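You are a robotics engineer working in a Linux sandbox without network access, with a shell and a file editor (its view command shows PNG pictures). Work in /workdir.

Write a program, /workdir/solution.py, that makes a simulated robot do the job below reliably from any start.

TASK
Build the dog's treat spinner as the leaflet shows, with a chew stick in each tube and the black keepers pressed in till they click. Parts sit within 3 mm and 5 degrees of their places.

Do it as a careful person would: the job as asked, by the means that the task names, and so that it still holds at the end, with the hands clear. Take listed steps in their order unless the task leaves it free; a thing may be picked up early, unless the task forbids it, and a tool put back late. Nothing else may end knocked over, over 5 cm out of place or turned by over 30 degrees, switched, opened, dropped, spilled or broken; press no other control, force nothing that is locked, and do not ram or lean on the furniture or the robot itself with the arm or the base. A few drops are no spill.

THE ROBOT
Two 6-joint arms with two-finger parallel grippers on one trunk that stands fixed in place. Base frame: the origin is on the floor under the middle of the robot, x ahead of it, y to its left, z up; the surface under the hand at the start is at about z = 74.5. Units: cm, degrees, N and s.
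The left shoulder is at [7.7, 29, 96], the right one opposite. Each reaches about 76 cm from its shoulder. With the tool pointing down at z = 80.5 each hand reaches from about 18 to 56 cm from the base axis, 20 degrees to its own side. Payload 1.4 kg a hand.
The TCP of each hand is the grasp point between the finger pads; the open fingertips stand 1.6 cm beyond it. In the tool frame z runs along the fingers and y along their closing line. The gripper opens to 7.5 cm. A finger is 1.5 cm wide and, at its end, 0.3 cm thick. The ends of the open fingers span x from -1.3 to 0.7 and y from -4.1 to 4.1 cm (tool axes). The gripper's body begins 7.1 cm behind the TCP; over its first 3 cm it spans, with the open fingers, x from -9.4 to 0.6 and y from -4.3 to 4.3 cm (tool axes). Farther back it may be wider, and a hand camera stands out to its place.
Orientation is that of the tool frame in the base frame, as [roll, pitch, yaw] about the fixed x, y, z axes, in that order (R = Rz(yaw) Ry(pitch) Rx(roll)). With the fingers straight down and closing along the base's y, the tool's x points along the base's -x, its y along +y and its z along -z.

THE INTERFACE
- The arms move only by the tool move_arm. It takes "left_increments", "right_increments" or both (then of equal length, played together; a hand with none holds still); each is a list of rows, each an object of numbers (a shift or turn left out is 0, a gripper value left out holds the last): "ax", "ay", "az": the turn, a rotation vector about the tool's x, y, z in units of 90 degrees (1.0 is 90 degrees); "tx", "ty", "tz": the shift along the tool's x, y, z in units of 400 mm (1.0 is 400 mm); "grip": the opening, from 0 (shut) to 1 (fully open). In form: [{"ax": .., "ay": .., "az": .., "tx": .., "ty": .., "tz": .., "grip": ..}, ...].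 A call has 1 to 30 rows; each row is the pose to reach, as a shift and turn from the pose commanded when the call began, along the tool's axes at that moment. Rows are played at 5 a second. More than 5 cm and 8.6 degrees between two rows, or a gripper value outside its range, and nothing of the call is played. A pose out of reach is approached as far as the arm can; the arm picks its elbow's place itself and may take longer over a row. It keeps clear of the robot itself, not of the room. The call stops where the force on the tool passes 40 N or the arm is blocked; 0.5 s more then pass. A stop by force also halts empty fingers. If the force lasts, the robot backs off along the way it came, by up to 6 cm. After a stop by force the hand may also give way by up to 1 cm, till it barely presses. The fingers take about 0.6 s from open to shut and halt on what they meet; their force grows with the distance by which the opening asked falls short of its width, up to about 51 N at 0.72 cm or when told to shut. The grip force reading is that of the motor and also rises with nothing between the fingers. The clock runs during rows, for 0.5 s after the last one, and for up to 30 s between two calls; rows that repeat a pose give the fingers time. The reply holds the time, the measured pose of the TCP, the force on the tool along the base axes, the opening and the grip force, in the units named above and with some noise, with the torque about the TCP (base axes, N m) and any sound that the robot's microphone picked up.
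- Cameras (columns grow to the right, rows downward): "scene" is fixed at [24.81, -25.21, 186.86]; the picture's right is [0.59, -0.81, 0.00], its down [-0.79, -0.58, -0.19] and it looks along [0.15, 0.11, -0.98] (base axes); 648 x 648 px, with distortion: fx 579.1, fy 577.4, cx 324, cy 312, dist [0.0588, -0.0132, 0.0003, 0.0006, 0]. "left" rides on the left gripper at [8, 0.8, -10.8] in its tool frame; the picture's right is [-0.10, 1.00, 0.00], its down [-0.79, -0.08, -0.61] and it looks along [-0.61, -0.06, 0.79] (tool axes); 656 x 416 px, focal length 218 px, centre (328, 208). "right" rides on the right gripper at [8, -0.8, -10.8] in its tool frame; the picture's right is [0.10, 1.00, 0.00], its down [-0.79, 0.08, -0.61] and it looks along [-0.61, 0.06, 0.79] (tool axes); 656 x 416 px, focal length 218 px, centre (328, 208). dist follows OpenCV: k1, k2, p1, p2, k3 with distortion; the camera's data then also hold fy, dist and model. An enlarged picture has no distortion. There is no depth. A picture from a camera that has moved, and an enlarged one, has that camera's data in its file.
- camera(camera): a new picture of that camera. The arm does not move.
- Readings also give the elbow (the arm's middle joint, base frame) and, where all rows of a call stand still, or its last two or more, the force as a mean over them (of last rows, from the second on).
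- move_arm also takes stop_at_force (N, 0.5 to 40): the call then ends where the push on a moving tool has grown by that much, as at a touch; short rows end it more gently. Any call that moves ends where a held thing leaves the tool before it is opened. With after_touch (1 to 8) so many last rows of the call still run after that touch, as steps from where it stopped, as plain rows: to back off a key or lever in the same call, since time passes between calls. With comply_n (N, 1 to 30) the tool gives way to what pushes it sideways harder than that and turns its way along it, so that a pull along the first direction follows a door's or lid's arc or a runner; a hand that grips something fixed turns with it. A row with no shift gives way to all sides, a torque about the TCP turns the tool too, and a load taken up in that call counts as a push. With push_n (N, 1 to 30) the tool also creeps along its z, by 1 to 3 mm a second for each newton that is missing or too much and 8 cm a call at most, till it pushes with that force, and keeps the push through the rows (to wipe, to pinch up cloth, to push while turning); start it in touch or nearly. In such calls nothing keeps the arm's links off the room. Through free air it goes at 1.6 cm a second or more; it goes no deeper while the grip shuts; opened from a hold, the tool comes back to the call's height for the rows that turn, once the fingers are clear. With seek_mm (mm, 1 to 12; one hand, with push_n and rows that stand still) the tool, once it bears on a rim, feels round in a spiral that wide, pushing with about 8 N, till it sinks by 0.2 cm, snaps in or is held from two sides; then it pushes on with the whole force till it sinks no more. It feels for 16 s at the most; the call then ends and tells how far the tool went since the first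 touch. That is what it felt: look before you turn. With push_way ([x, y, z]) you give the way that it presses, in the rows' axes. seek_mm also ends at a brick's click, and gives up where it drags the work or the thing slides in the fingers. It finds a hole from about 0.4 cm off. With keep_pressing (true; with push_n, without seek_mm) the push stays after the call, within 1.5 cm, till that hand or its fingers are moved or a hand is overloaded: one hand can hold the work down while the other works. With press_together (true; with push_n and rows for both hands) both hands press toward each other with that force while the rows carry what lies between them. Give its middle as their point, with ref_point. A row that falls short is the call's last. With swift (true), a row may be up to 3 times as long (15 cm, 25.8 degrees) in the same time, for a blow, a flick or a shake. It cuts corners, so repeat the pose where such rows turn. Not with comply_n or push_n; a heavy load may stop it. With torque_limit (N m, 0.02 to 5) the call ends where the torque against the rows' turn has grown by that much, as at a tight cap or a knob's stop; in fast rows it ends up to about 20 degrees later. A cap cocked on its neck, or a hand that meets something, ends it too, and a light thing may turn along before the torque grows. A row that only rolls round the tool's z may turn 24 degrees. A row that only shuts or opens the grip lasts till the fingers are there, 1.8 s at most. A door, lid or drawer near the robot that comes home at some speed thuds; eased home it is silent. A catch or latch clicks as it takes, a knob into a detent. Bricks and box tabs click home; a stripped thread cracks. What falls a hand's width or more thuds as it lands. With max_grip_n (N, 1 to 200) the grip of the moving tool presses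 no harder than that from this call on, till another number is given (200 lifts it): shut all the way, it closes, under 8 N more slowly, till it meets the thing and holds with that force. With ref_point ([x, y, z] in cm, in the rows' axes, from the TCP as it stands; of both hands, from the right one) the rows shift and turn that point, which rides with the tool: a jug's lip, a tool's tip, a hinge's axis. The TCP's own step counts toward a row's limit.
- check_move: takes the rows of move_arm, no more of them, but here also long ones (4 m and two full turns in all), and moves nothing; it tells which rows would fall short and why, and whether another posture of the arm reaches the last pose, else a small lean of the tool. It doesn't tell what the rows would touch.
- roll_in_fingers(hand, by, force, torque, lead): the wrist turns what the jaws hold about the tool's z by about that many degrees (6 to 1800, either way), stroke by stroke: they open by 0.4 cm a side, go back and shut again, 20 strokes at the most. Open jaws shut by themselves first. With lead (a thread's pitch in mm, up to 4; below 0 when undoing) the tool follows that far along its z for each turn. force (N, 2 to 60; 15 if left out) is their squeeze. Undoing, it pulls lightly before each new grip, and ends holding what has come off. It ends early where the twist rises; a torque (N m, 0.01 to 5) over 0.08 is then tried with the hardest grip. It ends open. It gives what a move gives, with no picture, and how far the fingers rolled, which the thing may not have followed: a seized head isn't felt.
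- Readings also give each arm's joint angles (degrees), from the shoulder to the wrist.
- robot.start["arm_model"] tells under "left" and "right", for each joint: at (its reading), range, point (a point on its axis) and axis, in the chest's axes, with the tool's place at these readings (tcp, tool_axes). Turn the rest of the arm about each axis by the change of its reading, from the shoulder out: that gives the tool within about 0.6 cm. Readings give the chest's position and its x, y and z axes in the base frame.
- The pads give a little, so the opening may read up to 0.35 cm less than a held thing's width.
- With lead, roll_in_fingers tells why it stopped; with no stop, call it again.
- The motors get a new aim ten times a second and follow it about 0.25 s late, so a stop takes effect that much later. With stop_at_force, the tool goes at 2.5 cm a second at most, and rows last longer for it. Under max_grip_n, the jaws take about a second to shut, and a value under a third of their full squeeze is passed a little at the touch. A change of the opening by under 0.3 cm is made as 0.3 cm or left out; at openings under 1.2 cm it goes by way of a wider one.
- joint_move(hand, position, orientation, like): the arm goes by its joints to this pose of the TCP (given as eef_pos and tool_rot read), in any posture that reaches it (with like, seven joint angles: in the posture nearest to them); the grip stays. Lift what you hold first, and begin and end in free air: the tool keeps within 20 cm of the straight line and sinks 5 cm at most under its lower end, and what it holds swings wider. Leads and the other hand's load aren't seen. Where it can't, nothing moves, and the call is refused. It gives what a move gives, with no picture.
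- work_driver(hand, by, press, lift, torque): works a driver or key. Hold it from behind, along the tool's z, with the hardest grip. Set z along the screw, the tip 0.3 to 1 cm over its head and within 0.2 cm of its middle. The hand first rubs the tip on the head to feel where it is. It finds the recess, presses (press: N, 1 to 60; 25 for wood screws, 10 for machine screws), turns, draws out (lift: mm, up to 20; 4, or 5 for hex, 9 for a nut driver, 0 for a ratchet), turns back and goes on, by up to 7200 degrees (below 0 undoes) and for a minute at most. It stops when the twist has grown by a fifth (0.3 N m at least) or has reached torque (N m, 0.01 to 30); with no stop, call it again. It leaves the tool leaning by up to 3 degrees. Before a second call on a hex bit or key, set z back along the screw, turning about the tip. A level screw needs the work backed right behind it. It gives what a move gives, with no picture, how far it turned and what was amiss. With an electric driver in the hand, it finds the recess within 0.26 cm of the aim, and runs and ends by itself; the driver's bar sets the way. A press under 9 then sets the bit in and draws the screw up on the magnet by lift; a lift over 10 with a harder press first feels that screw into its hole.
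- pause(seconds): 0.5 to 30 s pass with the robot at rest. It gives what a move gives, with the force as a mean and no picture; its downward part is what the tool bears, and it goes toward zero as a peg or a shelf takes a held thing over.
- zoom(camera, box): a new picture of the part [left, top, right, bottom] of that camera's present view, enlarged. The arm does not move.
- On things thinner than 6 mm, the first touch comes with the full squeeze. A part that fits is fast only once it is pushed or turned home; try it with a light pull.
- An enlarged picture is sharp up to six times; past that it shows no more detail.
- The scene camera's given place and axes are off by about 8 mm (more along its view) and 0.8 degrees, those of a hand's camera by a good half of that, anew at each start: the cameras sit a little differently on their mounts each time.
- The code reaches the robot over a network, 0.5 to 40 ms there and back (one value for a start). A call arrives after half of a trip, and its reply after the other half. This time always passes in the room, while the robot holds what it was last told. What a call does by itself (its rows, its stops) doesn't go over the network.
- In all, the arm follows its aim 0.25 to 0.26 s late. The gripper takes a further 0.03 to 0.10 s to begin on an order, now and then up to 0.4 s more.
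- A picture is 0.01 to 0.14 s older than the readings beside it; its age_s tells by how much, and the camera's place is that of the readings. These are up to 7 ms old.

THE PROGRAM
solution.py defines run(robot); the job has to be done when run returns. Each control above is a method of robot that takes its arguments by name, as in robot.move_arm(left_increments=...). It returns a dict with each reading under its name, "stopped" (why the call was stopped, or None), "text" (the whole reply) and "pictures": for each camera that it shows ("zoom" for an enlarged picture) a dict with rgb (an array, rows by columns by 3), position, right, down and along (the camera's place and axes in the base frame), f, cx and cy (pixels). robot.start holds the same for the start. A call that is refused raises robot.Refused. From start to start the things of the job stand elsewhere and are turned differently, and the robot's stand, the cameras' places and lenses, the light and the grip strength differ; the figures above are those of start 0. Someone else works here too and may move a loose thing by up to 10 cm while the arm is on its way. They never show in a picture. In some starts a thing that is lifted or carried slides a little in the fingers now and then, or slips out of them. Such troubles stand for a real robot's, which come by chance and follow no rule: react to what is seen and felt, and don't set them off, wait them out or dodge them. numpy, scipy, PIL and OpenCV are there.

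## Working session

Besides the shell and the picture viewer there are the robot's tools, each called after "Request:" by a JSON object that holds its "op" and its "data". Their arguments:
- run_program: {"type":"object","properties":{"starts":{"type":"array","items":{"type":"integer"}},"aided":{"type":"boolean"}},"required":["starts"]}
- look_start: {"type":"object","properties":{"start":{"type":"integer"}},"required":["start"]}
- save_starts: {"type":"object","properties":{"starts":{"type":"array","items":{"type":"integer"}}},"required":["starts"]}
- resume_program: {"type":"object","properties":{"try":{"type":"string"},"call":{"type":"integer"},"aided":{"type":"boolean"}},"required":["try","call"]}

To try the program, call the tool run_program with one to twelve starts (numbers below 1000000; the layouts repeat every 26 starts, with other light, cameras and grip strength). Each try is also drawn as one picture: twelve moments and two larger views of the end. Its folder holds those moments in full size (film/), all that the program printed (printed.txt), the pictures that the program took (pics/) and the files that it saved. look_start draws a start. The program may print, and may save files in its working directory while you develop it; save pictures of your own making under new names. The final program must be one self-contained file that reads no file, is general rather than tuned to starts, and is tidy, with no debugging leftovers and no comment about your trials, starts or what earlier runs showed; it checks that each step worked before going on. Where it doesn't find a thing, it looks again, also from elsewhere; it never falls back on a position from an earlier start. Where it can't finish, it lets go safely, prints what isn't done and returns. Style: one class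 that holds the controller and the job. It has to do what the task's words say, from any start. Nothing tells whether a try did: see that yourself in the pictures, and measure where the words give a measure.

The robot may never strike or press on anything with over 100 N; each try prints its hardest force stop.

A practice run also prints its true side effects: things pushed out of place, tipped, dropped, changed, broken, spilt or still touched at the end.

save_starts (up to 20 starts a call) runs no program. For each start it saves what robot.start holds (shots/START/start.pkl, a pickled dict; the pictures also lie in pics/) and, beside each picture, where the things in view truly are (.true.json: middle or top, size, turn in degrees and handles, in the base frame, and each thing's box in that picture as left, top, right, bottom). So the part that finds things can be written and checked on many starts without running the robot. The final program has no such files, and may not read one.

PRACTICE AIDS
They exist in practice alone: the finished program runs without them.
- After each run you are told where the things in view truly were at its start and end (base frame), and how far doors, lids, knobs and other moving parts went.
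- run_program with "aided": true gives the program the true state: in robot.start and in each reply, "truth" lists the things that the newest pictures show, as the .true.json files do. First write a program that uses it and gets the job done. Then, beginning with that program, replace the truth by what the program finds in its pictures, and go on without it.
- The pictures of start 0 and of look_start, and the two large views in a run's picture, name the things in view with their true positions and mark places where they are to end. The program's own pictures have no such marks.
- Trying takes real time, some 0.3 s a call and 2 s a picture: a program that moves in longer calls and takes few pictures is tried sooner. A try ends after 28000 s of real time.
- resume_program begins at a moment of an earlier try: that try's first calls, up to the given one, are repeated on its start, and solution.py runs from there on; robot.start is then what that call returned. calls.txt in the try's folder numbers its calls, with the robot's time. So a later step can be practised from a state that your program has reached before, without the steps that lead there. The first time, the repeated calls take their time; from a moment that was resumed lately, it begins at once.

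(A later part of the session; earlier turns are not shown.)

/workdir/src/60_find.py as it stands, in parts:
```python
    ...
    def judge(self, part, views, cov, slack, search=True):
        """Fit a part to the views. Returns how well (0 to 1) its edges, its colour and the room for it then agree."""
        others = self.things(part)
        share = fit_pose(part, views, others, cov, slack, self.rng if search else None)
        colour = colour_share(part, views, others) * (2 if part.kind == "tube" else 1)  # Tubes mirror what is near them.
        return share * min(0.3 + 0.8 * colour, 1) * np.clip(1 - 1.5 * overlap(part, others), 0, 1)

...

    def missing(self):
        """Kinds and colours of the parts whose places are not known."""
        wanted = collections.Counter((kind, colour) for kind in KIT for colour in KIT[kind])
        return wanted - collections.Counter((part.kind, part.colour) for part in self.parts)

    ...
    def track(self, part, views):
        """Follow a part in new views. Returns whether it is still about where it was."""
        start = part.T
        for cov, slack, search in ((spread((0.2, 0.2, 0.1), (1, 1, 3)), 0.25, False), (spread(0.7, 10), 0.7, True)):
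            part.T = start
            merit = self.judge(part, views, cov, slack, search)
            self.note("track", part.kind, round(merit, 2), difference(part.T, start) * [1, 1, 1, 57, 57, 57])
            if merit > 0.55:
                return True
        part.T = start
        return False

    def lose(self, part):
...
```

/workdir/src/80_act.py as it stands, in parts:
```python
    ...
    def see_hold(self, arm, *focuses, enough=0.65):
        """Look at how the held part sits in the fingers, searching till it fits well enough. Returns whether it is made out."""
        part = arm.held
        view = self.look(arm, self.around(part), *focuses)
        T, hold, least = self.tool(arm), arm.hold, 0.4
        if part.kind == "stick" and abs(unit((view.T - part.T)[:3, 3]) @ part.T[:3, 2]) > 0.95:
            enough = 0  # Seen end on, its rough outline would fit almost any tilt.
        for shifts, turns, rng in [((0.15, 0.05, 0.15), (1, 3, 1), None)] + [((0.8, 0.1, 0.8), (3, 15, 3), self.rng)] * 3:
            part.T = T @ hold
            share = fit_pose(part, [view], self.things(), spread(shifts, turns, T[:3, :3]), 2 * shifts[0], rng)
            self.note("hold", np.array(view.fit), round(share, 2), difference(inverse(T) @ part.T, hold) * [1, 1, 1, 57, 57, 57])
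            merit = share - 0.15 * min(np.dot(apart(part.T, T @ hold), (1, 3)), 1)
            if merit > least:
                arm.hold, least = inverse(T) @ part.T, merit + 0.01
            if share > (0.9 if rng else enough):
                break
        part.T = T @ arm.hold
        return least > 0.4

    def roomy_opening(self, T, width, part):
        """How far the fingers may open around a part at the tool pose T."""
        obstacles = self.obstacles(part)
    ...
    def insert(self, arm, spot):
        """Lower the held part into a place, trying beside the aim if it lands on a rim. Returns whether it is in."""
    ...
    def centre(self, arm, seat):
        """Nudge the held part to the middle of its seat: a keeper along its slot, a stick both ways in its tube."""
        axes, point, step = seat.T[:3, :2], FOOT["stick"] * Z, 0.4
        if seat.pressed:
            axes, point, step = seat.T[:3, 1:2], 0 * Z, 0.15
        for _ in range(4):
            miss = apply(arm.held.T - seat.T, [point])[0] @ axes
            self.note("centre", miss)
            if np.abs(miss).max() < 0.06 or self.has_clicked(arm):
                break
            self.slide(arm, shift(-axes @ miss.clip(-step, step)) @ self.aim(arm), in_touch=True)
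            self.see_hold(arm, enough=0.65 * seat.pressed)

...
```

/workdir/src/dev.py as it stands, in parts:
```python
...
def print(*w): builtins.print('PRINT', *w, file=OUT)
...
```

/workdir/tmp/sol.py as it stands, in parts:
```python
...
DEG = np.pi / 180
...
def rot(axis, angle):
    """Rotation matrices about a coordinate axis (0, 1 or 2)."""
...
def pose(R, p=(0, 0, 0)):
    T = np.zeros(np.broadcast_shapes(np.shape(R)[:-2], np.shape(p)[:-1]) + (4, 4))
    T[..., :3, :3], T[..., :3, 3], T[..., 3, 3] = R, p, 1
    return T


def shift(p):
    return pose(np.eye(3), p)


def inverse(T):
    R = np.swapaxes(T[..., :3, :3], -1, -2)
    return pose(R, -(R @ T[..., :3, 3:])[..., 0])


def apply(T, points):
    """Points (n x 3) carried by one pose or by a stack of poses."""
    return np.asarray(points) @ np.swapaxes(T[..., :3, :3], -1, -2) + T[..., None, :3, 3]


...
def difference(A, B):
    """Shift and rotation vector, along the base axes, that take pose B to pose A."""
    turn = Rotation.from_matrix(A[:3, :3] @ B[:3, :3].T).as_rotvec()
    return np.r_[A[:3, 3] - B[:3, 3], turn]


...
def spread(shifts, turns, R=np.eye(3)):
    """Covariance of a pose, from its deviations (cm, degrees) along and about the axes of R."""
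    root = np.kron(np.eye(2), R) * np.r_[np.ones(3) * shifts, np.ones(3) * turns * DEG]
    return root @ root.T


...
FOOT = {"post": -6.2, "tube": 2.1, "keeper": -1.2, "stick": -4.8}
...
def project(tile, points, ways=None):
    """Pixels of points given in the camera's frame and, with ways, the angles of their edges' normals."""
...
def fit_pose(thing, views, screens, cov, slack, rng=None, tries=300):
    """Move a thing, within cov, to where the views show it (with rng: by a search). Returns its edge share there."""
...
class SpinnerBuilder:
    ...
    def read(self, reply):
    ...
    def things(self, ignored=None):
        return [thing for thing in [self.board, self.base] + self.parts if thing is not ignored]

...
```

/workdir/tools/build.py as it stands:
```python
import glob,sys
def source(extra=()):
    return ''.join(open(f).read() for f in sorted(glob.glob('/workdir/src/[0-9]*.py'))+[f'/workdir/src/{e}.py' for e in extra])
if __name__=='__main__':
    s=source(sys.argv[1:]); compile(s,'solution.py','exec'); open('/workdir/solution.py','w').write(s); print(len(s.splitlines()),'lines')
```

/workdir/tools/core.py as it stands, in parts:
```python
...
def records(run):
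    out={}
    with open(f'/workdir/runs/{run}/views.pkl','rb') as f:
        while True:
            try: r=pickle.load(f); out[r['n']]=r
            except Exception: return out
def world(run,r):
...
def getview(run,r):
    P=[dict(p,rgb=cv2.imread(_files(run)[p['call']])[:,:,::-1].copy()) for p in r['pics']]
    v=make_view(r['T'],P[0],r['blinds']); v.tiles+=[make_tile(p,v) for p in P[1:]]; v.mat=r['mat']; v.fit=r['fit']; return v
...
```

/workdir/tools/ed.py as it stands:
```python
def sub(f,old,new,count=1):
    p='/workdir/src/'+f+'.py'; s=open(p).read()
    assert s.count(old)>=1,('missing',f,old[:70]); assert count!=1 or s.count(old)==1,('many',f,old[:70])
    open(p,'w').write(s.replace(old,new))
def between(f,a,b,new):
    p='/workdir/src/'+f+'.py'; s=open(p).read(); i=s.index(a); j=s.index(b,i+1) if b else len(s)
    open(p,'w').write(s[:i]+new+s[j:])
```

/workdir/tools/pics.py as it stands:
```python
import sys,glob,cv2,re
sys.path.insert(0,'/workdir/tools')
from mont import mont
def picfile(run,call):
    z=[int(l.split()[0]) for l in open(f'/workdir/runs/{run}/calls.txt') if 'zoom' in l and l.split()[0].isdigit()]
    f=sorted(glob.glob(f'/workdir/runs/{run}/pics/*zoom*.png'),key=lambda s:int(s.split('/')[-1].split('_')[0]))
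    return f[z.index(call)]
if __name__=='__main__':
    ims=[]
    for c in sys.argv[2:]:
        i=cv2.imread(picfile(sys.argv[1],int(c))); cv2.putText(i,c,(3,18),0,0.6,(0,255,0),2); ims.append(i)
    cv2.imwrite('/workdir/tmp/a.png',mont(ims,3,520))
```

```bash
cd /workdir && cat > tmp/e.py <<'E'
import sys; sys.path.insert(0,'tools')
from ed import *
sub('src/60_find.py','''    def missing(self):''','''    def find_pins(self, tube, views):
        """Spin a tube, whose body looks the same all round, if its axle pins clearly show elsewhere."""
        start = best = tube.T
        cov = spread(0.1, (1, 1, 8), start[:3, :3])
        least = self.judge(tube, views, cov, 0.3, False) + 0.08
        for spin in pose(rot(2, np.array([-36, -27, -18, -9, 9, 18, 27, 36]) * DEG)):
            tube.T = start @ spin
            merit = self.judge(tube, views, cov, 0.3, False)
            if merit > least:
                best, least = tube.T, merit
        tube.T = best

    def missing(self):''')
sub('src/60_find.py','''            if merit > 0.55:
                return True
        part.T = start''','''            if merit > 0.55:
                if part.kind == "tube" and not part.seat:
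                    self.find_pins(part, views)
                return True
        part.T = start''')
sub('src/80_act.py','''        part.T = T @ arm.hold
        return least > 0.4''','''        part.T = T @ arm.hold
        if part.kind == "tube":
            self.find_pins(part, [view])
            arm.hold = inverse(T) @ part.T
        return least > 0.4''')
sub('src/80_act.py','''        axes, point, step = seat.T[:3, :2], FOOT["stick"] * Z, 0.4
        if seat.pressed:
            axes, point, step = seat.T[:3, 1:2], 0 * Z, 0.15''','''        axes, point, gain, step = seat.T[:3, :2], FOOT["stick"] * Z, 0.7, 0.3
        if seat.pressed:
            axes, point, gain, step = seat.T[:3, 1:2], 0 * Z, 1.0, 0.15''')
sub('src/80_act.py','shift(-axes @ miss.clip(-step, step))','shift(-axes @ np.clip(gain * miss, -step, step))')
E
python3 tmp/e.py
cat > tmp/spin2.py <<'E'
import sys; sys.path.insert(0,'tools')
from core import *
import time
np.set_printoptions(precision=2,suppress=True,linewidth=200)
for run in sys.argv[1:]:
    R=records(run); print(run,end=' '); cnt=0
    lines=open(f'runs/{run}/log.txt').read().splitlines()
    ns=sorted({int(l.split()[0]) for l in lines if ' track tube' in l or ' hold ' in l})
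    for n in ns:
        if n not in R or n<100: continue
        r=R[n]; b,arm=world(run,r)
        v=None
        if arm.held:
            p=arm.held
            if p.kind!='tube': continue
        else:
            v=getview(run,r); t=v.tiles[-1]
            cand=[p for p in b.parts if p.kind=='tube']
            p=min(cand,key=lambda p:np.linalg.norm(project(t,apply(inverse(v.T),[p.T[:3,3]]))[0]-np.array(t.free.shape[::-1])/2))
            if p.seat: continue
        v=v or getview(run,r); cnt+=1
        s0=fit_pose(p,[v],b.things(p),spread(0.3,3),0.4); T0=p.T; m0=b.judge(p,[v],spread(0.1,1),0.3,False); p.T=T0
        b.find_pins(p,[v])
        if p.T is not T0: print('\n  ',n,p.colour,'held' if arm.held else 'free','%.2f'%m0,difference(inverse(T0)@p.T,np.eye(4))*[1,1,1,57,57,57],'%.2f'%b.judge(p,[v],spread(0.1,1),0.3,False),T0[:3,3],end='')
    print('\n  of',cnt)
E
python3 tmp/spin2.py $(ls runs | grep '^02[23]')
```

```text
022_start14 Traceback (most recent call last):
  File "/workdir/tmp/e.py", line 3, in <module>
    sub('src/60_find.py','''    def missing(self):''','''    def find_pins(self, tube, views):
    ~~~^^^^^^^^^^^^^^^^^^^^^^^^^^^^^^^^^^^^^^^^^^^^^^^^^^^^^^^^^^^^^^^^^^^^^^^^^^^^^^^^^^^^^^^
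            """Spin a tube, whose body looks the same all round, if its axle pins clearly show elsewhere."""
            ^^^^^^^^^^^^^^^^^^^^^^^^^^^^^^^^^^^^^^^^^^^^^^^^^^^^^^^^^^^^^^^^^^^^^^^^^^^^^^^^^^^^^^^^^^^^^^^^
    ...<9 lines>...
    
    
        def missing(self):''')
        ^^^^^^^^^^^^^^^^^^^^^^
  File "/workdir/tools/ed.py", line 2, in sub
    p='/workdir/src/'+f+'.py'; s=open(p).read()
                                 ~~~~^^^
FileNotFoundError: [Errno 2] No such file or directory: '/workdir/src/src/60_find.py.py'
Traceback (most recent call last):
  File "/workdir/tmp/spin2.py", line 23, in <module>
    b.find_pins(p,[v])
    ^^^^^^^^^^^
AttributeError: 'SpinnerBuilder' object has no attribute 'find_pins'
```

```bash
cd /workdir && sed -i "s#'src/\([0-9a-z_]*\)\.py'#'\1'#" tmp/e.py && python3 tmp/e.py && python3 tmp/spin2.py $(ls runs | grep '^02[23]')
```

```text
022_start14 
  of 20
022_start16 
  of 20
022_start17 
  of 15
022_start18 
  of 20
022_start20 
  of 20
023_start22 
  of 20
023_start23 
   362 red free 0.67 [-0.    0.   -0.01  0.04  0.08 20.2 ] 0.76 [ -4.88 -36.73   1.9 ]
   380 red free 0.63 [-0.06 -0.02 -0.11 -0.1   0.19 18.99] 0.88 [  4.4  -36.97   4.88]
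   384 red free 0.67 [-0.01  0.04  0.03 -0.12  0.02 16.01] 0.85 [  4.53 -37.06   4.76]
   390 red held 0.72 [-0.    0.02  0.01 -0.16 -0.04 15.83] 0.88 [  4.48 -37.     8.09]
   394 red held 0.74 [-0.   -0.01  0.01  0.13 -0.01 15.77] 0.90 [-5.09  5.89 11.96]
   399 red held 0.57 [ 0.    0.01 -0.   -0.38 -0.19 15.16] 0.80 [-0.09  6.   11.79]
   409 red held 0.54 [ 0.01 -0.01  0.   -0.43 -0.51 15.47] 0.83 [-0.07  6.   11.72]
   419 red held 0.56 [-0.   -0.02  0.01  0.04  0.02 15.06] 0.84 [ 0.12  6.2  12.  ]
   429 red held 0.50 [ 0.    0.05 -0.01 -0.41 -0.47 14.66] 0.79 [-0.09  6.02 11.83]
   439 red held 0.54 [ 0.    0.04 -0.01 -0.42 -0.44 11.53] 0.75 [-0.14  5.86 11.8 ]
   449 red held 0.54 [ 0.    0.01 -0.    0.06 -0.11 15.45] 0.78 [ 0.1   6.47 11.89]
  of 32
023_start25 
  of 25
023_start28 
  of 20
023_start47 
  of 39
```

```bash
cd /workdir && cat tools/build.py src/25_grasps.py src/50_see.py
```

```text
import glob,sys
def source(extra=()):
    return ''.join(open(f).read() for f in sorted(glob.glob('/workdir/src/[0-9]*.py'))+[f'/workdir/src/{e}.py' for e in extra])
if __name__=='__main__':
    s=source(sys.argv[1:]); compile(s,'solution.py','exec'); open('/workdir/solution.py','w').write(s); print(len(s.splitlines()),'lines')
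# ---------------------------------------------------------------- grasps and places

FINGER_GAP = 0.3
# How far (cm, degrees) a part may seem to be off its seat: while it is still held, and once it has been let go.
SNUG = {"post": (0.6, 0.6, 0.8, 6, 6, 6), "tube": (0.6, 0.6, 0.6, 7, 12, 7),
        "keeper": (0.4, 0.12, 0.65, 5, 6, 6), "stick": (1.0, 1.0, 0.9, 12, 12, 180)}
IN_PLACE = {"post": (0.35, 0.3, 0.3, 3, 3, 4), "tube": (0.35, 0.3, 0.3, 4, 4, 10),
            "keeper": (0.3, 0.3, 0.3, 5, 5, 5), "stick": (1.0, 1.0, 1.0, 15, 15, 180)}
FOOT = {"post": -6.2, "tube": 2.1, "keeper": -1.2, "stick": -4.8}
# Costs of watching a part go in from above and from the side: the one shows its place better, the other its tilt.
VIEW_COSTS = {"post": (0, 1.5), "stick": (4, 0)}
SWING_LIMIT = 4
PAD_POINT, FINGERTIP, KEEPER_TOP = 1.0 * Z, 1.5 * Z, 1.2


def like_turns(kind):
    """The turns that leave a part as it is."""
    if kind == "stick":
        return pose(np.array([rot(2, a * DEG) @ rot(0, b * DEG) for b in (0, 180) for a in range(0, 360, 15)]))
    return pose(rot(2, [0, np.pi]))


def grasp_lines(kind):
    """Closing directions of a part, each with the width, the points that the pads may aim at, and a cost."""
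    def points(*axes):
        return np.array(list(itertools.product(*axes)), float)

    if kind == "post":
        along = (-3.8, -2, 0, 1.5, 3, 4.2, 5.4)
        return [(X, 4.0, points([0], (-0.4, 0, 0.4), along), 0), (Y, 1.8, points((-1, 0, 1), [0], (-2, 0, 1.5, 3)), 1.5),
                (X, 4.0, points([0], (-0.95, 0.95), (-2, 0, 2)), 4), (X, 2.8, points([0], [0], (-5.5, -5.9)), 4),
                *((rot(2, a * DEG) @ X, 4.4, points([0], [0], along), 6) for a in (-24, 24))]
    if kind == "keeper":
        return [(X, 4.0, points([0], (-0.5, -0.25, 0, 0.25, 0.5), (0.2, 0.5, 0.8, 1.0)), 0),
                (Y, 1.8, points((-1.9, -1.6, -1.1, -0.4, 0.4, 1.1, 1.6, 1.9), [0], (0.2, 0.6, 0.9, 1.15)), 0),
                *((line, 1.4, points([1.5], (-0.2, 0.2), [0.5]), 0) for line in (Z, -Z))]
    if kind == "tube":
        return [(rot(2, a * DEG) @ X, 3.8, points([0], [0], (-3.7, -2, 0, 2, 3, 4)), 0) for a in range(0, 180, 15)]
    return [(X, 2.0, points([0], [0], (0, 2, 3.6, 4.2)), 0)]


@functools.lru_cache(None)
def grasps(kind):
    """All ways to hold a part: tool poses in its frame, widths, and costs that grow as the pads get less of it.

    They come in equal groups, one for each of the part's like turns.
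    """
    shape = SHAPES[kind]
    pad = np.array([(x, 0, z) for x in np.arange(-1.3, 0.6, 0.2) for z in np.arange(-0.7, 1.6, 0.2) if x - z > -2.2])
    poses, widths, costs = [], [], []
    for line, width, aims, cost in grasp_lines(kind):
        across = Z if line[2] == 0 else X
        R = np.c_[np.cross(line, across), line, across] @ rot(1, np.arange(0, 360, 5 if kind == "keeper" else 10) * DEG)
        T = pose(R[:, None], aims - R[:, None] @ PAD_POINT).reshape(-1, 4, 4)
        touch = apply(T, pad)
        block = min(shape.blocks, key=lambda block: abs(np.ptp(block @ line) - width))
        share = (outside(convex(block), touch) < 0).mean(1)
        if kind in ("tube", "stick"):
            share = 2 * ((np.hypot(touch[..., 0], touch[..., 1]) < 0.3) & (np.abs(touch[..., 2]) < 4.7)).mean(1)
        fits = share > (0.07 if cost > 3 else 0.13)
        skin = apply(inverse(T), shape.skin)
        for k, piece in enumerate(hand_pieces(width) + [box((-1.5, 10), 2, (-13.5, -10.5))]):
            near = outside(convex(piece), skin) < (1.0 if k >= 6 else 0.25 if cost > 3 else 0.6)
            fits &= ~(near & ((np.abs(skin[..., 1]) > width / 2 + 0.05) | (k >= 6))).any(1)
        if kind == "tube" and abs(line[1]) > 0.6:
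            along = apply(T, [PAD_POINT])[:, 0, 2]
            fits &= np.where(T[:, 2, 2] < 0, along > 2.5, (along < -1) & (T[:, 2, 2] > 0.3))
        lever = np.linalg.norm(apply(T, [PAD_POINT])[:, 0], axis=1)
        poses.append(T[fits])
        widths.append(np.full(fits.sum(), width))
        costs.append((cost + 3 * np.exp(-share / 0.15) + 0.04 * lever)[fits])
    turns = like_turns(kind)
    return Record(kind=kind, T=(turns[:, None] @ np.concatenate(poses)).reshape(-1, 4, 4),
                  width=np.tile(np.concatenate(widths), len(turns)), cost=np.tile(np.concatenate(costs), len(turns)))


def place(T, cost=0.0, entry=0.0, proud=0.0, way=(0, 0, 3.0), seat=False, pressed=False):
    """Somewhere to put a part. It comes from T + way, is guided from entry above T, and is let go proud above T."""
    return Record(T=T, on_base=T, cost=cost, entry=entry, proud=proud, way=np.array(way), seat=seat, pressed=pressed,
                  part=None, resets=0)


def mouth_of(spot, kind):
    """A point just above the opening through which a part enters its place."""
    return spot.T[:3, 3] + (FOOT[kind] + spot.entry + 0.8) * Z


def askew(spot, part):
    """Ways to let a part go on one edge, tilted, so that it settles at a place on level ground."""
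    angle, corners = (20 if part.kind == "keeper" else 12) * DEG, part.shape.corners
    poses = [spot.T @ pose(rot(axis, side * angle)) for axis in range(3) for side in (1, -1)
             if abs(spot.T[2, axis]) < 0.5 and not spot.entry]
    ground = apply(spot.T, corners)[:, 2].min()
    return [place(shift((ground - apply(T, corners)[:, 2].min()) * Z) @ T, spot.cost + 2, proud=spot.proud) for T in poses]


def seats(kind):
    """Where the parts of a kind belong, from left to right."""
    rows, z, entry, proud, way = {"post": (POST_Y, 6.8, 1.6, 0, (0, 0, 3.5)),
                                  "tube": (TUBE_Y, 9.3, 2.0, 0, (-5, 0, 2.7)),
                                  "keeper": (POST_Y, 13.2, 1.0, 0, (0, 0, 3.0)),
                                  "stick": (TUBE_Y, 10.8, 8.1, 0.15, (0, 0, 9.8))}[kind]
    return [place(shift((0, y, z)), 0, entry, proud, way, True, kind == "keeper") for y in rows]


def fingertip_turns(step):
    """Orientations of the tool, step degrees apart, in which its shut fingertips may push on something."""
    turns = np.array(list(itertools.product(range(0, 360, step), np.arange(0, 76, step / 2), range(0, 360, step)))) * DEG
    return rot(2, turns[:, 0]) @ rot(1, turns[:, 1]) @ rot(2, turns[:, 2]) @ POINT_DOWN, turns[:, 1]


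def pushed(part, contact, way):
    """The poses that a part goes through as a point of it is pushed along way, in six steps."""
    poses, size = [part.T], np.hypot(*(part.shape.core @ part.T[:2, :3].T).T).mean() + 0.3
    for point in np.linspace(contact, contact + way, 6, endpoint=False):
        lever = (point - poses[-1][:3, 3]) * (1, 1, 0)
        move = (size ** 2 * way + (lever @ way) * lever) / (size ** 2 + lever @ lever) / 6
        poses.append(twist(np.r_[move, np.cross(lever, move) / size ** 2], poses[-1][:3, 3]) @ poses[-1])
    return np.array(poses)


def column(points):
    """An obstacle: the points and everything under them, since the hands come from above."""
    solid = convex(np.vstack([points, points * (1, 1, 0) - 30 * Z]))
    solid.low, solid.high, solid.planes = solid.corners.min(0), solid.corners.max(0), np.float32(solid.planes)
    return solid


def clearance(centres, radii, obstacles, horizon=1.0):
    """For each set of balls (n x balls x 3), its least room to each obstacle (n x obstacles), up to horizon."""
    room = np.full((len(centres), len(obstacles)), horizon)
    if room.size:
        xyz, radii = np.ascontiguousarray(centres.T, np.float32), np.broadcast_to(np.float32(radii), centres.shape[1:2])
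        low, high = xyz.min(2) - radii - horizon, xyz.max(2) + radii + horizon
        bounds = np.array([(solid.low, solid.high) for solid in obstacles])[..., None]
        near = ((high > bounds[:, 0]) & (low < bounds[:, 1])).all(1)
        for k in np.flatnonzero(near.any(1)):
            gaps = outside(obstacles[k], xyz.compress(near[k], 1).reshape(3, -1).T).reshape(-1, len(centres))
            room[:, k] = (gaps - radii[near[k], None]).min(0).clip(max=horizon)
    return room


    # ------------------------------------------------------------ seeing

    def enlarged(self, camera, local=None):
        """An enlarged picture around points given in the camera's frame, or else of its whole view."""
        lens = self.robot.start["pictures"][camera]
        size = np.array(lens["rgb"].shape[1::-1])
        middle = half = size / 2
        if local is not None:
            uv = (local[:, :2] / np.maximum(local[:, 2:], 1) * lens["f"] + (lens["cx"], lens["cy"])).clip(0, size)
            half = size / 2 * np.clip((np.ptp(uv, axis=0) / size).max(), 0.2, 0.5)
            middle = ((uv.min(0) + uv.max(0)) / 2).clip(half, size - half)
        corners = [round(float(v)) for v in (*(middle - half), *(middle + half))]
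        return self.robot.zoom(camera=camera, box=corners)["pictures"]["zoom"]

    def hand_view(self, arm, *focuses):
        """A wide picture from a hand's camera and one for each set of points, with the hand itself masked."""
        picture = self.enlarged(arm.name)
        arm.reading = camera_pose(picture) @ inverse(arm.mount)
        arm.q = solve_arm(arm.name, arm.reading)[0]
        blinds = [apply(inverse(self.mount(arm)), piece) for piece in hand_pieces(arm.opening)]
        view = make_view(self.camera(arm), picture, blinds)
        view.tiles += [make_tile(self.enlarged(arm.name, apply(inverse(view.T), points)), view) for points in focuses]
        return view

    def learn(self, model, view, marks, screens, least=0.5):
        """Fit a view, whose pose is model(state), to things of known pose (marks), and tell the filter if it fits."""
        def expected():
            return [s for thing in marks for s in sightings(thing, [view], screens)]

        here = model(self.state)
        H = np.array([difference(model(self.state + step), here) for step in 1e-4 * np.eye(len(self.state))]).T / 1e-4
        doubt = H @ self.cov @ H.T
        gain = self.cov @ H.T @ np.linalg.inv(doubt)
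        slack = max(0.3, 0.7 * np.sqrt(np.trace(doubt[:3, :3])))
        best = None
        for tries in (0, 500, 500, 1500):
            state, view.T = self.state, here
            for again in (False, True):
                seen, eye, v = expected(), view.T[:3, 3], np.zeros(6)
                if tries and not again:
                    v = search_motion(seen, eye, doubt, slack, self.rng, tries, 8, 100)
                v, left = refine_motion(seen, eye, doubt, v, 0.2 if again else max(0.3, slack / 3))
                state = state - gain @ v
                view.T = model(state)
            share = edge_share(expected())
            if share > least:
                best, least = (state, self.cov - gain @ (doubt - left) @ gain.T), share
            if least > (0.8 if tries or slack < 0.4 else 1):
                break
        if best:
            self.state, self.cov = best[0], (best[1] + best[1].T) / 2
        view.T = model(self.state)
        return least if best else 0.0

    def look(self, arm, *focuses):
        """A view from a hand's camera, which is located by the board and the base."""
        view = self.hand_view(arm, *focuses)
        by_board = self.learn(functools.partial(self.camera, arm), view, [self.board], self.things())
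        view.fit = by_board, self.see_base(arm, view, by_board > 0.7)
        arm.misses = 0 if any(view.fit) else arm.misses + 1
        if arm.held:
            arm.held.T = self.tool(arm) @ arm.hold
        mat = colours_at(MAT_POINTS, view, self.things())
        if by_board and len(mat) > 150 and view.T[2, 3] > 25:
            arm.mat = np.median(mat, 0)
        view.mat = arm.mat
        return view

    def see_base(self, arm, view, far):
        """Follow the loose base, with all that is built on it: near its last place and then, if allowed, far from it."""
        def model(state):
            return self.base.T @ inverse(self.base_pose(state)) @ self.camera(arm, state)

        share, state, cov = 0.0, self.state, self.cov
        marks = [self.base] + [part for part in self.parts if part.kind == "post" and part.done]
        seen = [s for thing in marks for s in sightings(thing, [view], self.things())]
        shown = sum(len(s.points) for s in seen)
        moves = level_motions(seen, self.base.T[:3, 3], 12, 48) if far and shown > 150 else []
        for k, move in enumerate(itertools.chain([np.zeros(6)] * 2 * (shown > 60), moves)):
            self.state, self.cov = state.copy(), cov.copy()
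            self.state[4:7] += move[[0, 1, 5]]
            self.unsettle(min(k, 1))
            share = self.learn(model, view, marks, self.things(), 0.65 if k < 2 else 0.78)
            if share:
                break
        else:
            self.state, self.cov = state, cov
        view.T, self.base.T = self.camera(arm), self.base_pose(self.state)
        for seat in itertools.chain(*self.seats.values()):
            T = self.base.T @ seat.on_base
            seat.T, seat.way = T, T[:3, :3] @ seat.T[:3, :3].T @ seat.way
            if seat.part:
                seat.part.T = seat.T
        return share

    def see_fingertips(self, arm):
        """Learn from the open fingertips' outline how the camera sits on the hand."""
        tips = Record(shape=fingertip_shape(), T=np.eye(4))
        view = make_view(self.mount(arm), self.enlarged(arm.name, apply(inverse(self.mount(arm)), 1.3 * tips.shape.corners)))
        return self.learn(lambda state: self.mount(arm, state), view, [tips], [])

    def viewpoint(self, arm, target, eye):
        """Joint readings, clear of everything, that bring the camera near eye with target in view beside the fingers."""
        obstacles, best = self.obstacles(arm.held), arm.q
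        for scatter in (70, 30, 14, 7, 3):
            q = best + scatter * DEG * self.rng.normal(size=(6000, 6))
            q = np.vstack([best, q[joint_margin(q) > 4]])
            C = self.tool(arm, q) @ self.mount(arm)
            sight = unit(apply(inverse(C), [target])[:, 0])
            cost = (np.linalg.norm(C[:, :3, 3] - eye, axis=1) / 5 + (sight[:, 0] / 0.45) ** 2
                    + ((np.arctan2(-sight[:, 1], sight[:, 2]) / DEG - 24) / 6) ** 2 + 0.5 * np.linalg.norm(q - arm.q, axis=1))
            top = np.argsort(cost)[:30]
            best = q[top[np.argmin(cost[top] - 20 * self.room_along(arm, q[top], obstacles, FULL_OPENING, 4.0))]]
        return best

    def look_from(self, target, offset, radius, arm=None):
        """Look at the region within radius of target from about target + offset, by default with the nearer arm."""
        eye = np.add(target, offset)
        arm = arm or self.arms[int(apply(inverse(self.stand()), [eye])[0, 1] < 0)]
        self.travel(arm, self.viewpoint(arm, target, eye), None if arm.held else FULL_OPENING)
        return self.look(arm, target + box(radius, radius, min(radius, 3)))

    def find_board(self):
        """Search the table for the work board, with the scene camera or else with either hand's."""
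        for arm in [None] + self.arms:
            if arm:
                self.travel(arm, self.viewpoint(arm, np.zeros(3), np.array([-15, 8 * SIDE[arm.name], 45])))
                view, doubt = self.hand_view(arm), spread(1.0, 2.5)
            else:
                picture = self.enlarged("scene")
                view, doubt = make_view(self.stand() @ camera_pose(picture), picture), spread(1.2, 0.8)
            seen, fits = sightings(self.board, [view], []) + sightings(self.base, [view], []), []
            for move in level_motions(seen, np.zeros(3), 22.5, 20):
                guess = Record(shape=self.board.shape, T=twist(move, np.zeros(3)))
                fits.append((fit_pose(guess, [view], [], doubt, 1.2, self.rng), inverse(self.stand()) @ guess.T))
            share, T = max(fits, key=lambda fit: fit[0])
            if share > 0.45:
                self.forget(0, np.array([1.5, 1.5, 0.5, 1.5 * DEG]))
                self.state[:4] = *T[:2, 3], TABLE_HEIGHT - TABLE_TOP, np.arctan2(T[1, 0], T[0, 0])
                return

    def calibrate(self, arm):
        """Learn an arm's errors anew by looking at the board from above. Returns whether that has worked."""
        self.forget(arm.first, self.JOINT_ERRORS)
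        arm.misses = np.inf
        for y in (16, 30, 4):
            target = np.array([-4, y * SIDE[arm.name], 1])
            self.travel(arm, self.viewpoint(arm, target, target + (-6, 0, 38)), FULL_OPENING)
            self.see_fingertips(arm)
            view = self.hand_view(arm, target + box(15, 15, 3))
            for marks in ([self.board, self.base], [self.board]):
                if self.learn(functools.partial(self.camera, arm), view, marks, self.things(), 0.7):
                    arm.misses = 0
                    return True
        return False
```

```bash
cd /workdir && cat src/70_plan.py; awk 'length>120{print FILENAME":"FNR": "length}' src/[0-9]*.py | wc -l
```

```text
    # ------------------------------------------------------------ planning

    def obstacles(self, ignored=None):
        """The table, the things on it, the leaflet, the robot's own plate and the ironing board on the left."""
        blocks = [box(200, 200, (-2, TABLE_TOP))]
        blocks += [apply(thing.T, block) for thing in self.things(ignored) for block in thing.shape.blocks]
        blocks += [np.vstack([box((17.5, 45), 30, (-1, 0)), box((31, 45), 30, (29, 30))]),
                   apply(self.stand(), box((-10, 16.5), 43, (85, 89.5))), box((-100, 29), (57.5, 120), (0, 13.5))]
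        return [column(block) for block in blocks]

    def hand_costs(self, arm, T, width, ways, obstacles, gap=FINGER_GAP, least_margin=3.0, least_room=0.0):
        """How awkward tool poses are (inf: impossible), judged by reach, also ways off them, and by room."""
        cost = np.full(len(T), np.inf)
        extremes = np.array([(8.6, 0, -12, 2.7), (-9.4, 0, -5, 0), (-4.4, 0, -16.6, 4.2)])
        lowest = (extremes[:, :3] @ T[:, 2, :3].T - extremes[:, 3:]).min(0) + T[:, 2, 3]
        k = np.flatnonzero((lowest > TABLE_TOP) & (T[:, 2, 2] < 0.1))
        q, margin = self.joints_for(arm, T[k])
        for way in ways:
            keep = margin > least_margin
            k, q = k[keep], q[keep]
            margin = np.minimum(margin[keep], self.joints_for(arm, shift(way) @ T[k])[1] + 1.5)
        keep = margin > least_margin
        k, q, margin = k[keep], q[keep], margin[keep]
        for w in np.unique(width[k]):
            same = width[k] == w
            balls = hand_balls(round(float(w), 1), gap)
            links, radii = arm_balls(arm.name, q[same])
            room = np.minimum(clearance(apply(np.float32(T[k[same]]), balls[:, :3]), balls[:, 3], obstacles),
                              clearance(apply(self.stand(), links), radii, obstacles))
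            tight = 0.7 * (np.exp(-room.clip(-1) / 0.25) - np.exp(-4)).sum(1)
            cost[k[same]] = np.where(room.min(1) > least_room, tight + 7 * np.exp(-margin[same] / 3.3), np.inf)
        return cost

    def place_costs(self, spot, holds, obstacles, arms=None, **limits):
        """Cost of having a part at a place, for each arm (rows) and each way to hold it (columns)."""
        T = shift(spot.proud * Z) @ spot.T @ holds.T
        ways = [spot.way] + [spot.way * Z] * bool(spot.way[0])
        level = np.abs(T[:, 2, 1]) < 0.6
        cost = np.full((len(arms or self.arms), len(T)), np.inf)
        for row, arm in zip(cost, arms or self.arms):
            row[level] = self.hand_costs(arm, T[level], holds.width[level], ways, obstacles, **limits)
        if spot.entry:
            k = np.flatnonzero(np.isfinite(cost).any(0))
            cost[:, k] += self.guiding_costs(spot, holds.kind, T[k])
        return cost + spot.cost

    def guiding_costs(self, spot, kind, T):
        """To guide a part in, the camera has to look down on the place unhindered; to press it, the tool has to stand steep."""
        camera, mouth = T @ self.arms[0].mount, mouth_of(spot, kind)
        sight = apply(inverse(camera), [np.r_[mouth[:2], BASE_TOP]])[:, 0]
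        eyes, built = camera[:, :3, 3], [part for part in self.parts if part.seat]
        return (np.interp(np.arctan2(-sight[:, 1], sight[:, 2]) / DEG, (30, 45, 60), (0, 5, 15))
                + np.interp(eyes[:, 2] - T[:, 2, 3], (0, 4), (15, 0)) + 4 * hidden(eyes, mouth, built)
                + np.interp(np.hypot(*(eyes - mouth).T[:2]), (5, 12), VIEW_COSTS.get(kind, (0, 0)))
                + spot.pressed * np.interp(-T[:, 2, 2], (0.3, 0.6, 0.8, 1), (8, 3, 1, 0)))

    def stations(self, part, obstacles):
        """Free places where a part can wait for another grasp: the racks' holes and level ground."""
        reach = {"post": 4.5, "keeper": 2.2, "tube": 2.4, "stick": 4.0}[part.kind]
        grid = np.array([(x, y, z) for z, half_x, half_y in ((0, 15.5, 39), (BASE_TOP, 6.5, 11.5))
                         for x in np.arange(-half_x + 1, min(half_x, 10), 1.0) for y in np.arange(-half_y, half_y, 1.0)])
        low, beside_holes = grid[:, 2] == 0, np.abs(grid[:, 0]) - 1.4
        grid[~low] = apply(self.base.T, grid[~low])
        room = clearance(grid[:, None] + 0.3 * Z, 0, [o for o in obstacles if o.high[2] > BASE_TOP + 0.1], 9.0).min(1)
        room[low] = clearance(grid[low, None], 0, obstacles[2:], 9.0).min(1)
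        if part.kind != "post":
            room[~low] = np.minimum(room[~low], beside_holes[~low])
        from_robot = apply(inverse(self.stand()), grid)
        merit = np.minimum(room, reach + 3) - 0.1 * np.abs(from_robot[:, 0] - 40) - 0.02 * np.abs(from_robot[:, 1])
        merit[room < 2.6] = -np.inf
        flat, lying, upturned = rot(0, 90 * DEG), rot(1, 90 * DEG), rot(0, np.pi)
        rests = {"post": [(flat, 0.9, 0), (lying, 2.0, 4)], "keeper": [(flat, 0.9, 0), (lying, 2.0, 4), (upturned, 1.2, 4)],
                 "tube": [(np.eye(3), 4.75, 0), (lying, 1.9, 1), (upturned, 4.75, 4)], "stick": [(lying, 1.0, 3)]}
        rests = [(R, height, cost) for R, height, cost in rests[part.kind] if cost < 4 or abs(R[2] @ part.T[2, :3]) > 0.8]
        found = []
        for _ in range(10):
            k = np.argmax(merit)
            if merit[k] == -np.inf:
                break
            merit[np.linalg.norm((grid - grid[k]) * (1, 1, 3), axis=1) < 9] = -np.inf
            for R, height, cost in rests:
                yaws = np.arange(0, 180, 45) if abs(R[2, 2]) > 0.5 else np.arange(0, 360, 30 if R[2, 1] > 0.5 else 45)
                T = pose(rot(2, yaws * DEG) @ R, grid[k] + height * Z)
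                around = [o for o in obstacles if o.high[2] > grid[k, 2] + 0.1]
                free = clearance(apply(T, part.shape.skin) * (1, 1, 0), 0, around).min(1) > 0.6
                found += [place(one, cost, proud=0.08) for one in T[free]]
        holes, height, depth = {"post": (POST_RACK, 4.6, 1.6), "keeper": (KEEPER_RACK, 0.2, 1.0),
                                "tube": ([], 0, 0), "stick": (CUPS, 4.8, 2.0)}[part.kind]
        others = obstacles[len(self.board.shape.blocks) + 1:]
        for hole in holes:
            T = shift(hole + height * Z)
            if clearance(apply(T[None], part.shape.skin), 0, others).min() > 0.4:
                found.append(place(T, 1.0, depth, 0.3, (0, 0, depth + 1.8)))
        return found

    def in_the_way(self, part, T, margin):
        """The other loose parts that come within margin of a part at the pose T, or lie over it."""
        skin = apply(T[None], part.shape.skin)
        return [other for other in self.parts if other is not part and not other.seat
                and clearance(skin, 0, [column(apply(other.T, other.shape.corners))], margin + 1).min() < margin]

    def plan(self, part, seat, aside=None):
        """The cheapest chain of grasps that brings a part to the seat, or else away from the points aside.

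        Returns the first arm and grasp, the chain's cost, and all places with what it costs to go on from them.
        """
        obstacles, holds, step = self.obstacles(part), grasps(part.kind), 4.0
        here = self.place_costs(place(part.T, way=(0, 0, 3.5)), holds, obstacles) + holds.cost + step
        here += 2 * step * len(self.in_the_way(part, shift(2 * Z) @ part.T, -0.2))
        for arm, T in part.failed:
            alike = np.abs(part.T @ holds.T - T)[:, :3] * (3, 3, 3, 1)
            here[int(arm is self.arms[1])] += step * np.exp(-alike.max((1, 2)))
        if not np.isfinite(here).any() or (aside is None and self.in_the_way(part, seat.T, 0.2)):
            return None

        def costs(spot):
            """The part may arrive in any of its like turns."""
            cost = self.place_costs(spot, holds, obstacles).reshape(2, len(like_turns(part.kind)), -1)
            return np.float32(np.tile(cost.min(1), cost.shape[1]))

        seat.cost, places = 0.0, [seat]
        if aside is not None:
            places = [spot for spot in self.stations(part, obstacles) if np.hypot(*(aside - spot.T[:3, 3]).T[:2]).min() > 13]
        onward, values = functools.reduce(np.minimum, map(costs, places), np.inf), np.zeros(len(places))
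        if aside is None and (here + onward).min() > 2 * step + 1 and (waits := self.stations(part, obstacles)):
            direct, leaving = onward, np.array([costs(spot) - spot.cost for spot in waits])
            arrivals = [(k, spot, leaving[k] + spot.cost) for k, spot in enumerate(waits)]
            for hops in range(6):
                if hops == 3 and (here + onward).min() > 6 * step:
                    arrivals += [(k, tilted, costs(tilted)) for k, spot in enumerate(waits) for tilted in askew(spot, part)]
                values = (leaving + onward + holds.cost).min((1, 2)) + step
                onward = functools.reduce(np.minimum, (cost + values[k] for k, _, cost in arrivals), direct)
            places, values = places + [spot for _, spot, _ in arrivals], np.r_[0, [values[k] for k, _, _ in arrivals]]
        total = here + onward
        row, k = np.unravel_index(np.argmin(total), total.shape)
        if not np.isfinite(total[row, k]):
            return None
        return Record(part=part, seat=seat, arm=self.arms[row], grasp=holds.T[k], width=holds.width[k],
                      cost=total[row, k], places=places, values=values, clicks=self.clicks)

    def choose_place(self, arm):
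        """The best of the plan's places for the part as it now sits in the hand, and the like hold that goes with it."""
        part, plan, obstacles = arm.held, arm.plan, self.obstacles(arm.held)
        turns = like_turns(part.kind)
        holds = Record(kind=part.kind, T=turns @ inverse(arm.hold), width=np.full(len(turns), plan.width))
        best, least = (None, arm.hold), plan.cost + 12
        for k in np.argsort(plan.values):
            if plan.values[k] >= least:
                break
            spot = plan.places[k]
            cost = self.place_costs(spot, holds, obstacles, [arm], least_margin=1.0, least_room=-0.25)[0]
            if cost.min() + plan.values[k] < least:
                best, least = (spot, inverse(holds.T[np.argmin(cost)])), cost.min() + plan.values[k]
        return best

    def useful_pushes(self, part, obstacles):
        """Pushes (contact point, shift, pose after it) that may leave a part easier to grasp, the best first."""
        holds, body, found = grasps(part.kind), convex(apply(part.T, part.shape.corners)), []
        extent = part.shape.corners.max(0)
        half_length = part.T[:3, np.argmax(extent)] * extent.max()
        shoulders = apply(self.stand(), [(6, 30 * side, 96) for side in SIDE.values()])[:, None, :2]
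        for angle, length, share in itertools.product(np.arange(0, 360, 22.5), (3, 6), (-0.7, 0, 0.7)):
            ahead, inner = rot(2, angle * DEG) @ X, body.centre + share * half_length
            rear = body.planes[body.planes[:, :3] @ ahead < -0.01]
            depths = (rear[:, :3] @ inner + rear[:, 3]) / (rear[:, :3] @ ahead)
            if unit(rear[np.argmin(depths), :2]) @ ahead[:2] > -0.8:
                continue
            poses = pushed(part, inner - depths.min() * ahead, length * ahead)
            room = clearance(apply(poses, part.shape.skin) + 0.25 * Z, 0, obstacles).min(1)
            far = np.linalg.norm(poses[:, :2, 3] - shoulders, axis=2).min(0).clip(48) + (TABLE_FRONT + 8 - poses[:, 0, 3]).clip(0) * 10
            grasp = np.min(self.place_costs(place(poses[-1]), holds, obstacles) + holds.cost)
            cost = min(grasp, 12) + 1.5 * (far[-1] - far[0]) - 3 * room[-1] - 10 * min(room.min() - min(room[0], 0), 0)
            if cost < 13 and room.min() > min(room[0], 0) - 0.3:
                found.append((cost + self.rng.normal(), inner - depths.min() * ahead, length * ahead, poses[-1]))
        return [push[1:] for push in sorted(found, key=lambda push: push[0])]

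    def plan_push(self, part):
        """An arm, its tool's pose beside a part, a useful shift and the part's pose after it, or None."""
        R, tilt = fingertip_turns(30)
        obstacles, everything, shut = self.obstacles(part), self.obstacles(), np.zeros(len(R))
        ground = apply(part.T, part.shape.corners)[:, 2].min()
        for (contact, way, after), height, gap in itertools.product(self.useful_pushes(part, obstacles), (-0.3, 0.4), (1.5, 0.8)):
            tip = np.minimum(contact, (np.inf, np.inf, ground + 2)) + height * Z - gap * unit(way)
            T, way = pose(R, tip - R @ FINGERTIP), way + (gap - 0.5) * unit(way)
            cost = np.array([self.hand_costs(arm, T, shut, [3 * Z], everything, 0) + tilt + sum(
                self.hand_costs(arm, shift(share * way) @ T, shut, [3 * Z], obstacles, 0) for share in (0.35, 0.7, 1))
                for arm in self.arms])
            row, k = np.unravel_index(np.argmin(cost), cost.shape)
            if np.isfinite(cost[row, k]):
                return self.arms[row], T[k], way, after
        return None

    def plan_top_press(self, seat):
        """An arm, its tool's orientation and the corner of its shut fingertips for a press on a keeper's top, or None."""
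        R, tilt = fingertip_turns(15)
        tips = FINGERTIP - 0.6 * np.sign(R[:, 2, :1].round(3)) * X
        T = pose(R, seat.T[:3, 3] + (KEEPER_TOP + 0.7) * Z) @ shift(-tips)
        cost = np.array([self.hand_costs(arm, T, np.zeros(len(T)), [1.5 * Z], self.obstacles(), 0) for arm in self.arms])
        cost += 3 * tilt + 10 * np.abs(R[:, 2, 1])
        row, k = np.unravel_index(np.argmin(cost), cost.shape)
        return (self.arms[row], R[k], tips[k]) if np.isfinite(cost[row, k]) else None

41
```

```bash
cd /workdir && awk 'length>120 && !/self.note\(/{print FILENAME":"FNR": "$0}' src/[0-9]*.py; python3 -c "import pyflakes" ; python3 -c "import pycodestyle"; cat tools/ed.py
```

```text
src/20_shapes.py:153:           "tube": tube_shape(), "stick": make_shape([drum(0.95, -4.8, 4.8)], 0.3, blocks=[drum(1.0, -4.8, 4.8, 12)], blur=0.12)}
src/25_grasps.py:30:         return [(X, 4.0, points([0], (-0.4, 0, 0.4), along), 0), (Y, 1.8, points((-1, 0, 1), [0], (-2, 0, 1.5, 3)), 1.5),
src/25_grasps.py:94:     return [place(shift((ground - apply(T, corners)[:, 2].min()) * Z) @ T, spot.cost + 2, proud=spot.proud) for T in poses]
src/25_grasps.py:108:     turns = np.array(list(itertools.product(range(0, 360, step), np.arange(0, 76, step / 2), range(0, 360, step)))) * DEG
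src/35_spot.py:37:         return [rot(2, yaw * DEG) @ rot(1, b * DEG) @ rot(0, a * DEG) for a, b in tilts for yaw in np.arange(0, end, step)]
src/35_spot.py:51:         return [twist(np.r_[0, 0, z, 0, np.pi, 0], np.zeros(3)) for z in (0, 1.6)] + [shift(1.6 * Z), shift(-1.6 * Z), *pose(rot(2, np.array([-50, -25, 25, 50]) * DEG))]
src/40_robot.py:36:         self.clicks += any(line.startswith("heard") and ("snap" in line or "click" in line) for line in reply["text"].splitlines())
src/40_robot.py:183:         It comes as the rows before and after the place where the fingers go to the opening, short ones where it is tight.
src/50_see.py:70:         """Follow the loose base, with all that is built on it: near its last place and then, if allowed, far from it."""
src/50_see.py:99:         view = make_view(self.mount(arm), self.enlarged(arm.name, apply(inverse(self.mount(arm)), 1.3 * tips.shape.corners)))
src/50_see.py:103:         """Joint readings, clear of everything, that bring the camera near eye with target in view beside the fingers."""
src/50_see.py:111:                     + ((np.arctan2(-sight[:, 1], sight[:, 2]) / DEG - 24) / 6) ** 2 + 0.5 * np.linalg.norm(q - arm.q, axis=1))
src/60_find.py:7:         colour = colour_share(part, views, others) * (2 if part.kind == "tube" else 1)  # Tubes mirror what is near them.
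src/60_find.py:47:                 part = Record(kind=kind, colour=colour, shape=SHAPES[kind], T=T, seat=None, done=False, checked=False, failed=[])
src/60_find.py:90:         for part in [part for part in self.parts if not part.seat and (part.T[:2, 3].clip(low, high) == part.T[:2, 3]).all()]:
src/60_find.py:95:         tops = [part.T[:2, 3] for part in self.parts if part.seat and np.abs(part.T[:2, 3].clip(low, high) - part.T[:2, 3]).max() < 4]
src/70_plan.py:48:         """To guide a part in, the camera has to look down on the place unhindered; to press it, the tool has to stand steep."""
src/70_plan.py:61:                          for x in np.arange(-half_x + 1, min(half_x, 10), 1.0) for y in np.arange(-half_y, half_y, 1.0)])
src/70_plan.py:72:         rests = {"post": [(flat, 0.9, 0), (lying, 2.0, 4)], "keeper": [(flat, 0.9, 0), (lying, 2.0, 4), (upturned, 1.2, 4)],
src/70_plan.py:74:         rests = [(R, height, cost) for R, height, cost in rests[part.kind] if cost < 4 or abs(R[2] @ part.T[2, :3]) > 0.8]
src/70_plan.py:123:             places = [spot for spot in self.stations(part, obstacles) if np.hypot(*(aside - spot.T[:3, 3]).T[:2]).min() > 13]
src/70_plan.py:130:                     arrivals += [(k, tilted, costs(tilted)) for k, spot in enumerate(waits) for tilted in askew(spot, part)]
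src/70_plan.py:142:         """The best of the plan's places for the part as it now sits in the hand, and the like hold that goes with it."""
src/70_plan.py:170:             far = np.linalg.norm(poses[:, :2, 3] - shoulders, axis=2).min(0).clip(48) + (TABLE_FRONT + 8 - poses[:, 0, 3]).clip(0) * 10
src/70_plan.py:182:         for (contact, way, after), height, gap in itertools.product(self.useful_pushes(part, obstacles), (-0.3, 0.4), (1.5, 0.8)):
src/70_plan.py:194:         """An arm, its tool's orientation and the corner of its shut fingertips for a press on a keeper's top, or None."""
src/70_plan.py:198:         cost = np.array([self.hand_costs(arm, T, np.zeros(len(T)), [1.5 * Z], self.obstacles(), 0) for arm in self.arms])
src/80_act.py:9:         """Look at how the held part sits in the fingers, searching till it fits well enough. Returns whether it is made out."""
src/80_act.py:15:         for shifts, turns, rng in [((0.15, 0.05, 0.15), (1, 3, 1), None)] + [((0.8, 0.1, 0.8), (3, 15, 3), self.rng)] * 3:
src/80_act.py:116:         tries = ((0, 0), (-1, 0), (1, 0), (0, 0), (0, 1), (0, -1), (-1.8, 0), (1.8, 0), (-1, 1), (1, -1), (-1, -1), (1, 1))
src/80_act.py:174:         """Bear down ever harder at a point of the tool's frame, as long as it stays put. Returns whether there is a click."""
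src/90_job.py:5:         """Look at a built part, if need be from several sides. One that is off is done anew, unless more is built on it."""
src/90_job.py:15:         if not (part.done or any(other.part and abs((other.on_base - seat.on_base)[1, 3]) < 4 for other in self.seats.get(upon, ()))):
src/90_job.py:21:         """Watch the tube around a stick swing. If it swings far, the stick stands off centre: take it to set it in anew."""
src/90_job.py:28:             share = fit_pose(tube, [view], self.things(hanger.part), spread(0.07, 0.5) + np.outer(swing, swing), 0.4, self.rng)
src/90_job.py:42:         """The seats of a kind that are still empty, with their colours, in order towards the side where such parts lie."""
def sub(f,old,new,count=1):
    p='/workdir/src/'+f+'.py'; s=open(p).read()
    assert s.count(old)>=1,('missing',f,old[:70]); assert count!=1 or s.count(old)==1,('many',f,old[:70])
    open(p,'w').write(s.replace(old,new))
def between(f,a,b,new):
    p='/workdir/src/'+f+'.py'; s=open(p).read(); i=s.index(a); j=s.index(b,i+1) if b else len(s)
    open(p,'w').write(s[:i]+new+s[j:])Traceback (most recent call last):
  File "<string>", line 1, in <module>
    import pyflakes
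ModuleNotFoundError: No module named 'pyflakes'
Traceback (most recent call last):
  File "<string>", line 1, in <module>
    import pycodestyle
ModuleNotFoundError: No module named 'pycodestyle'
```

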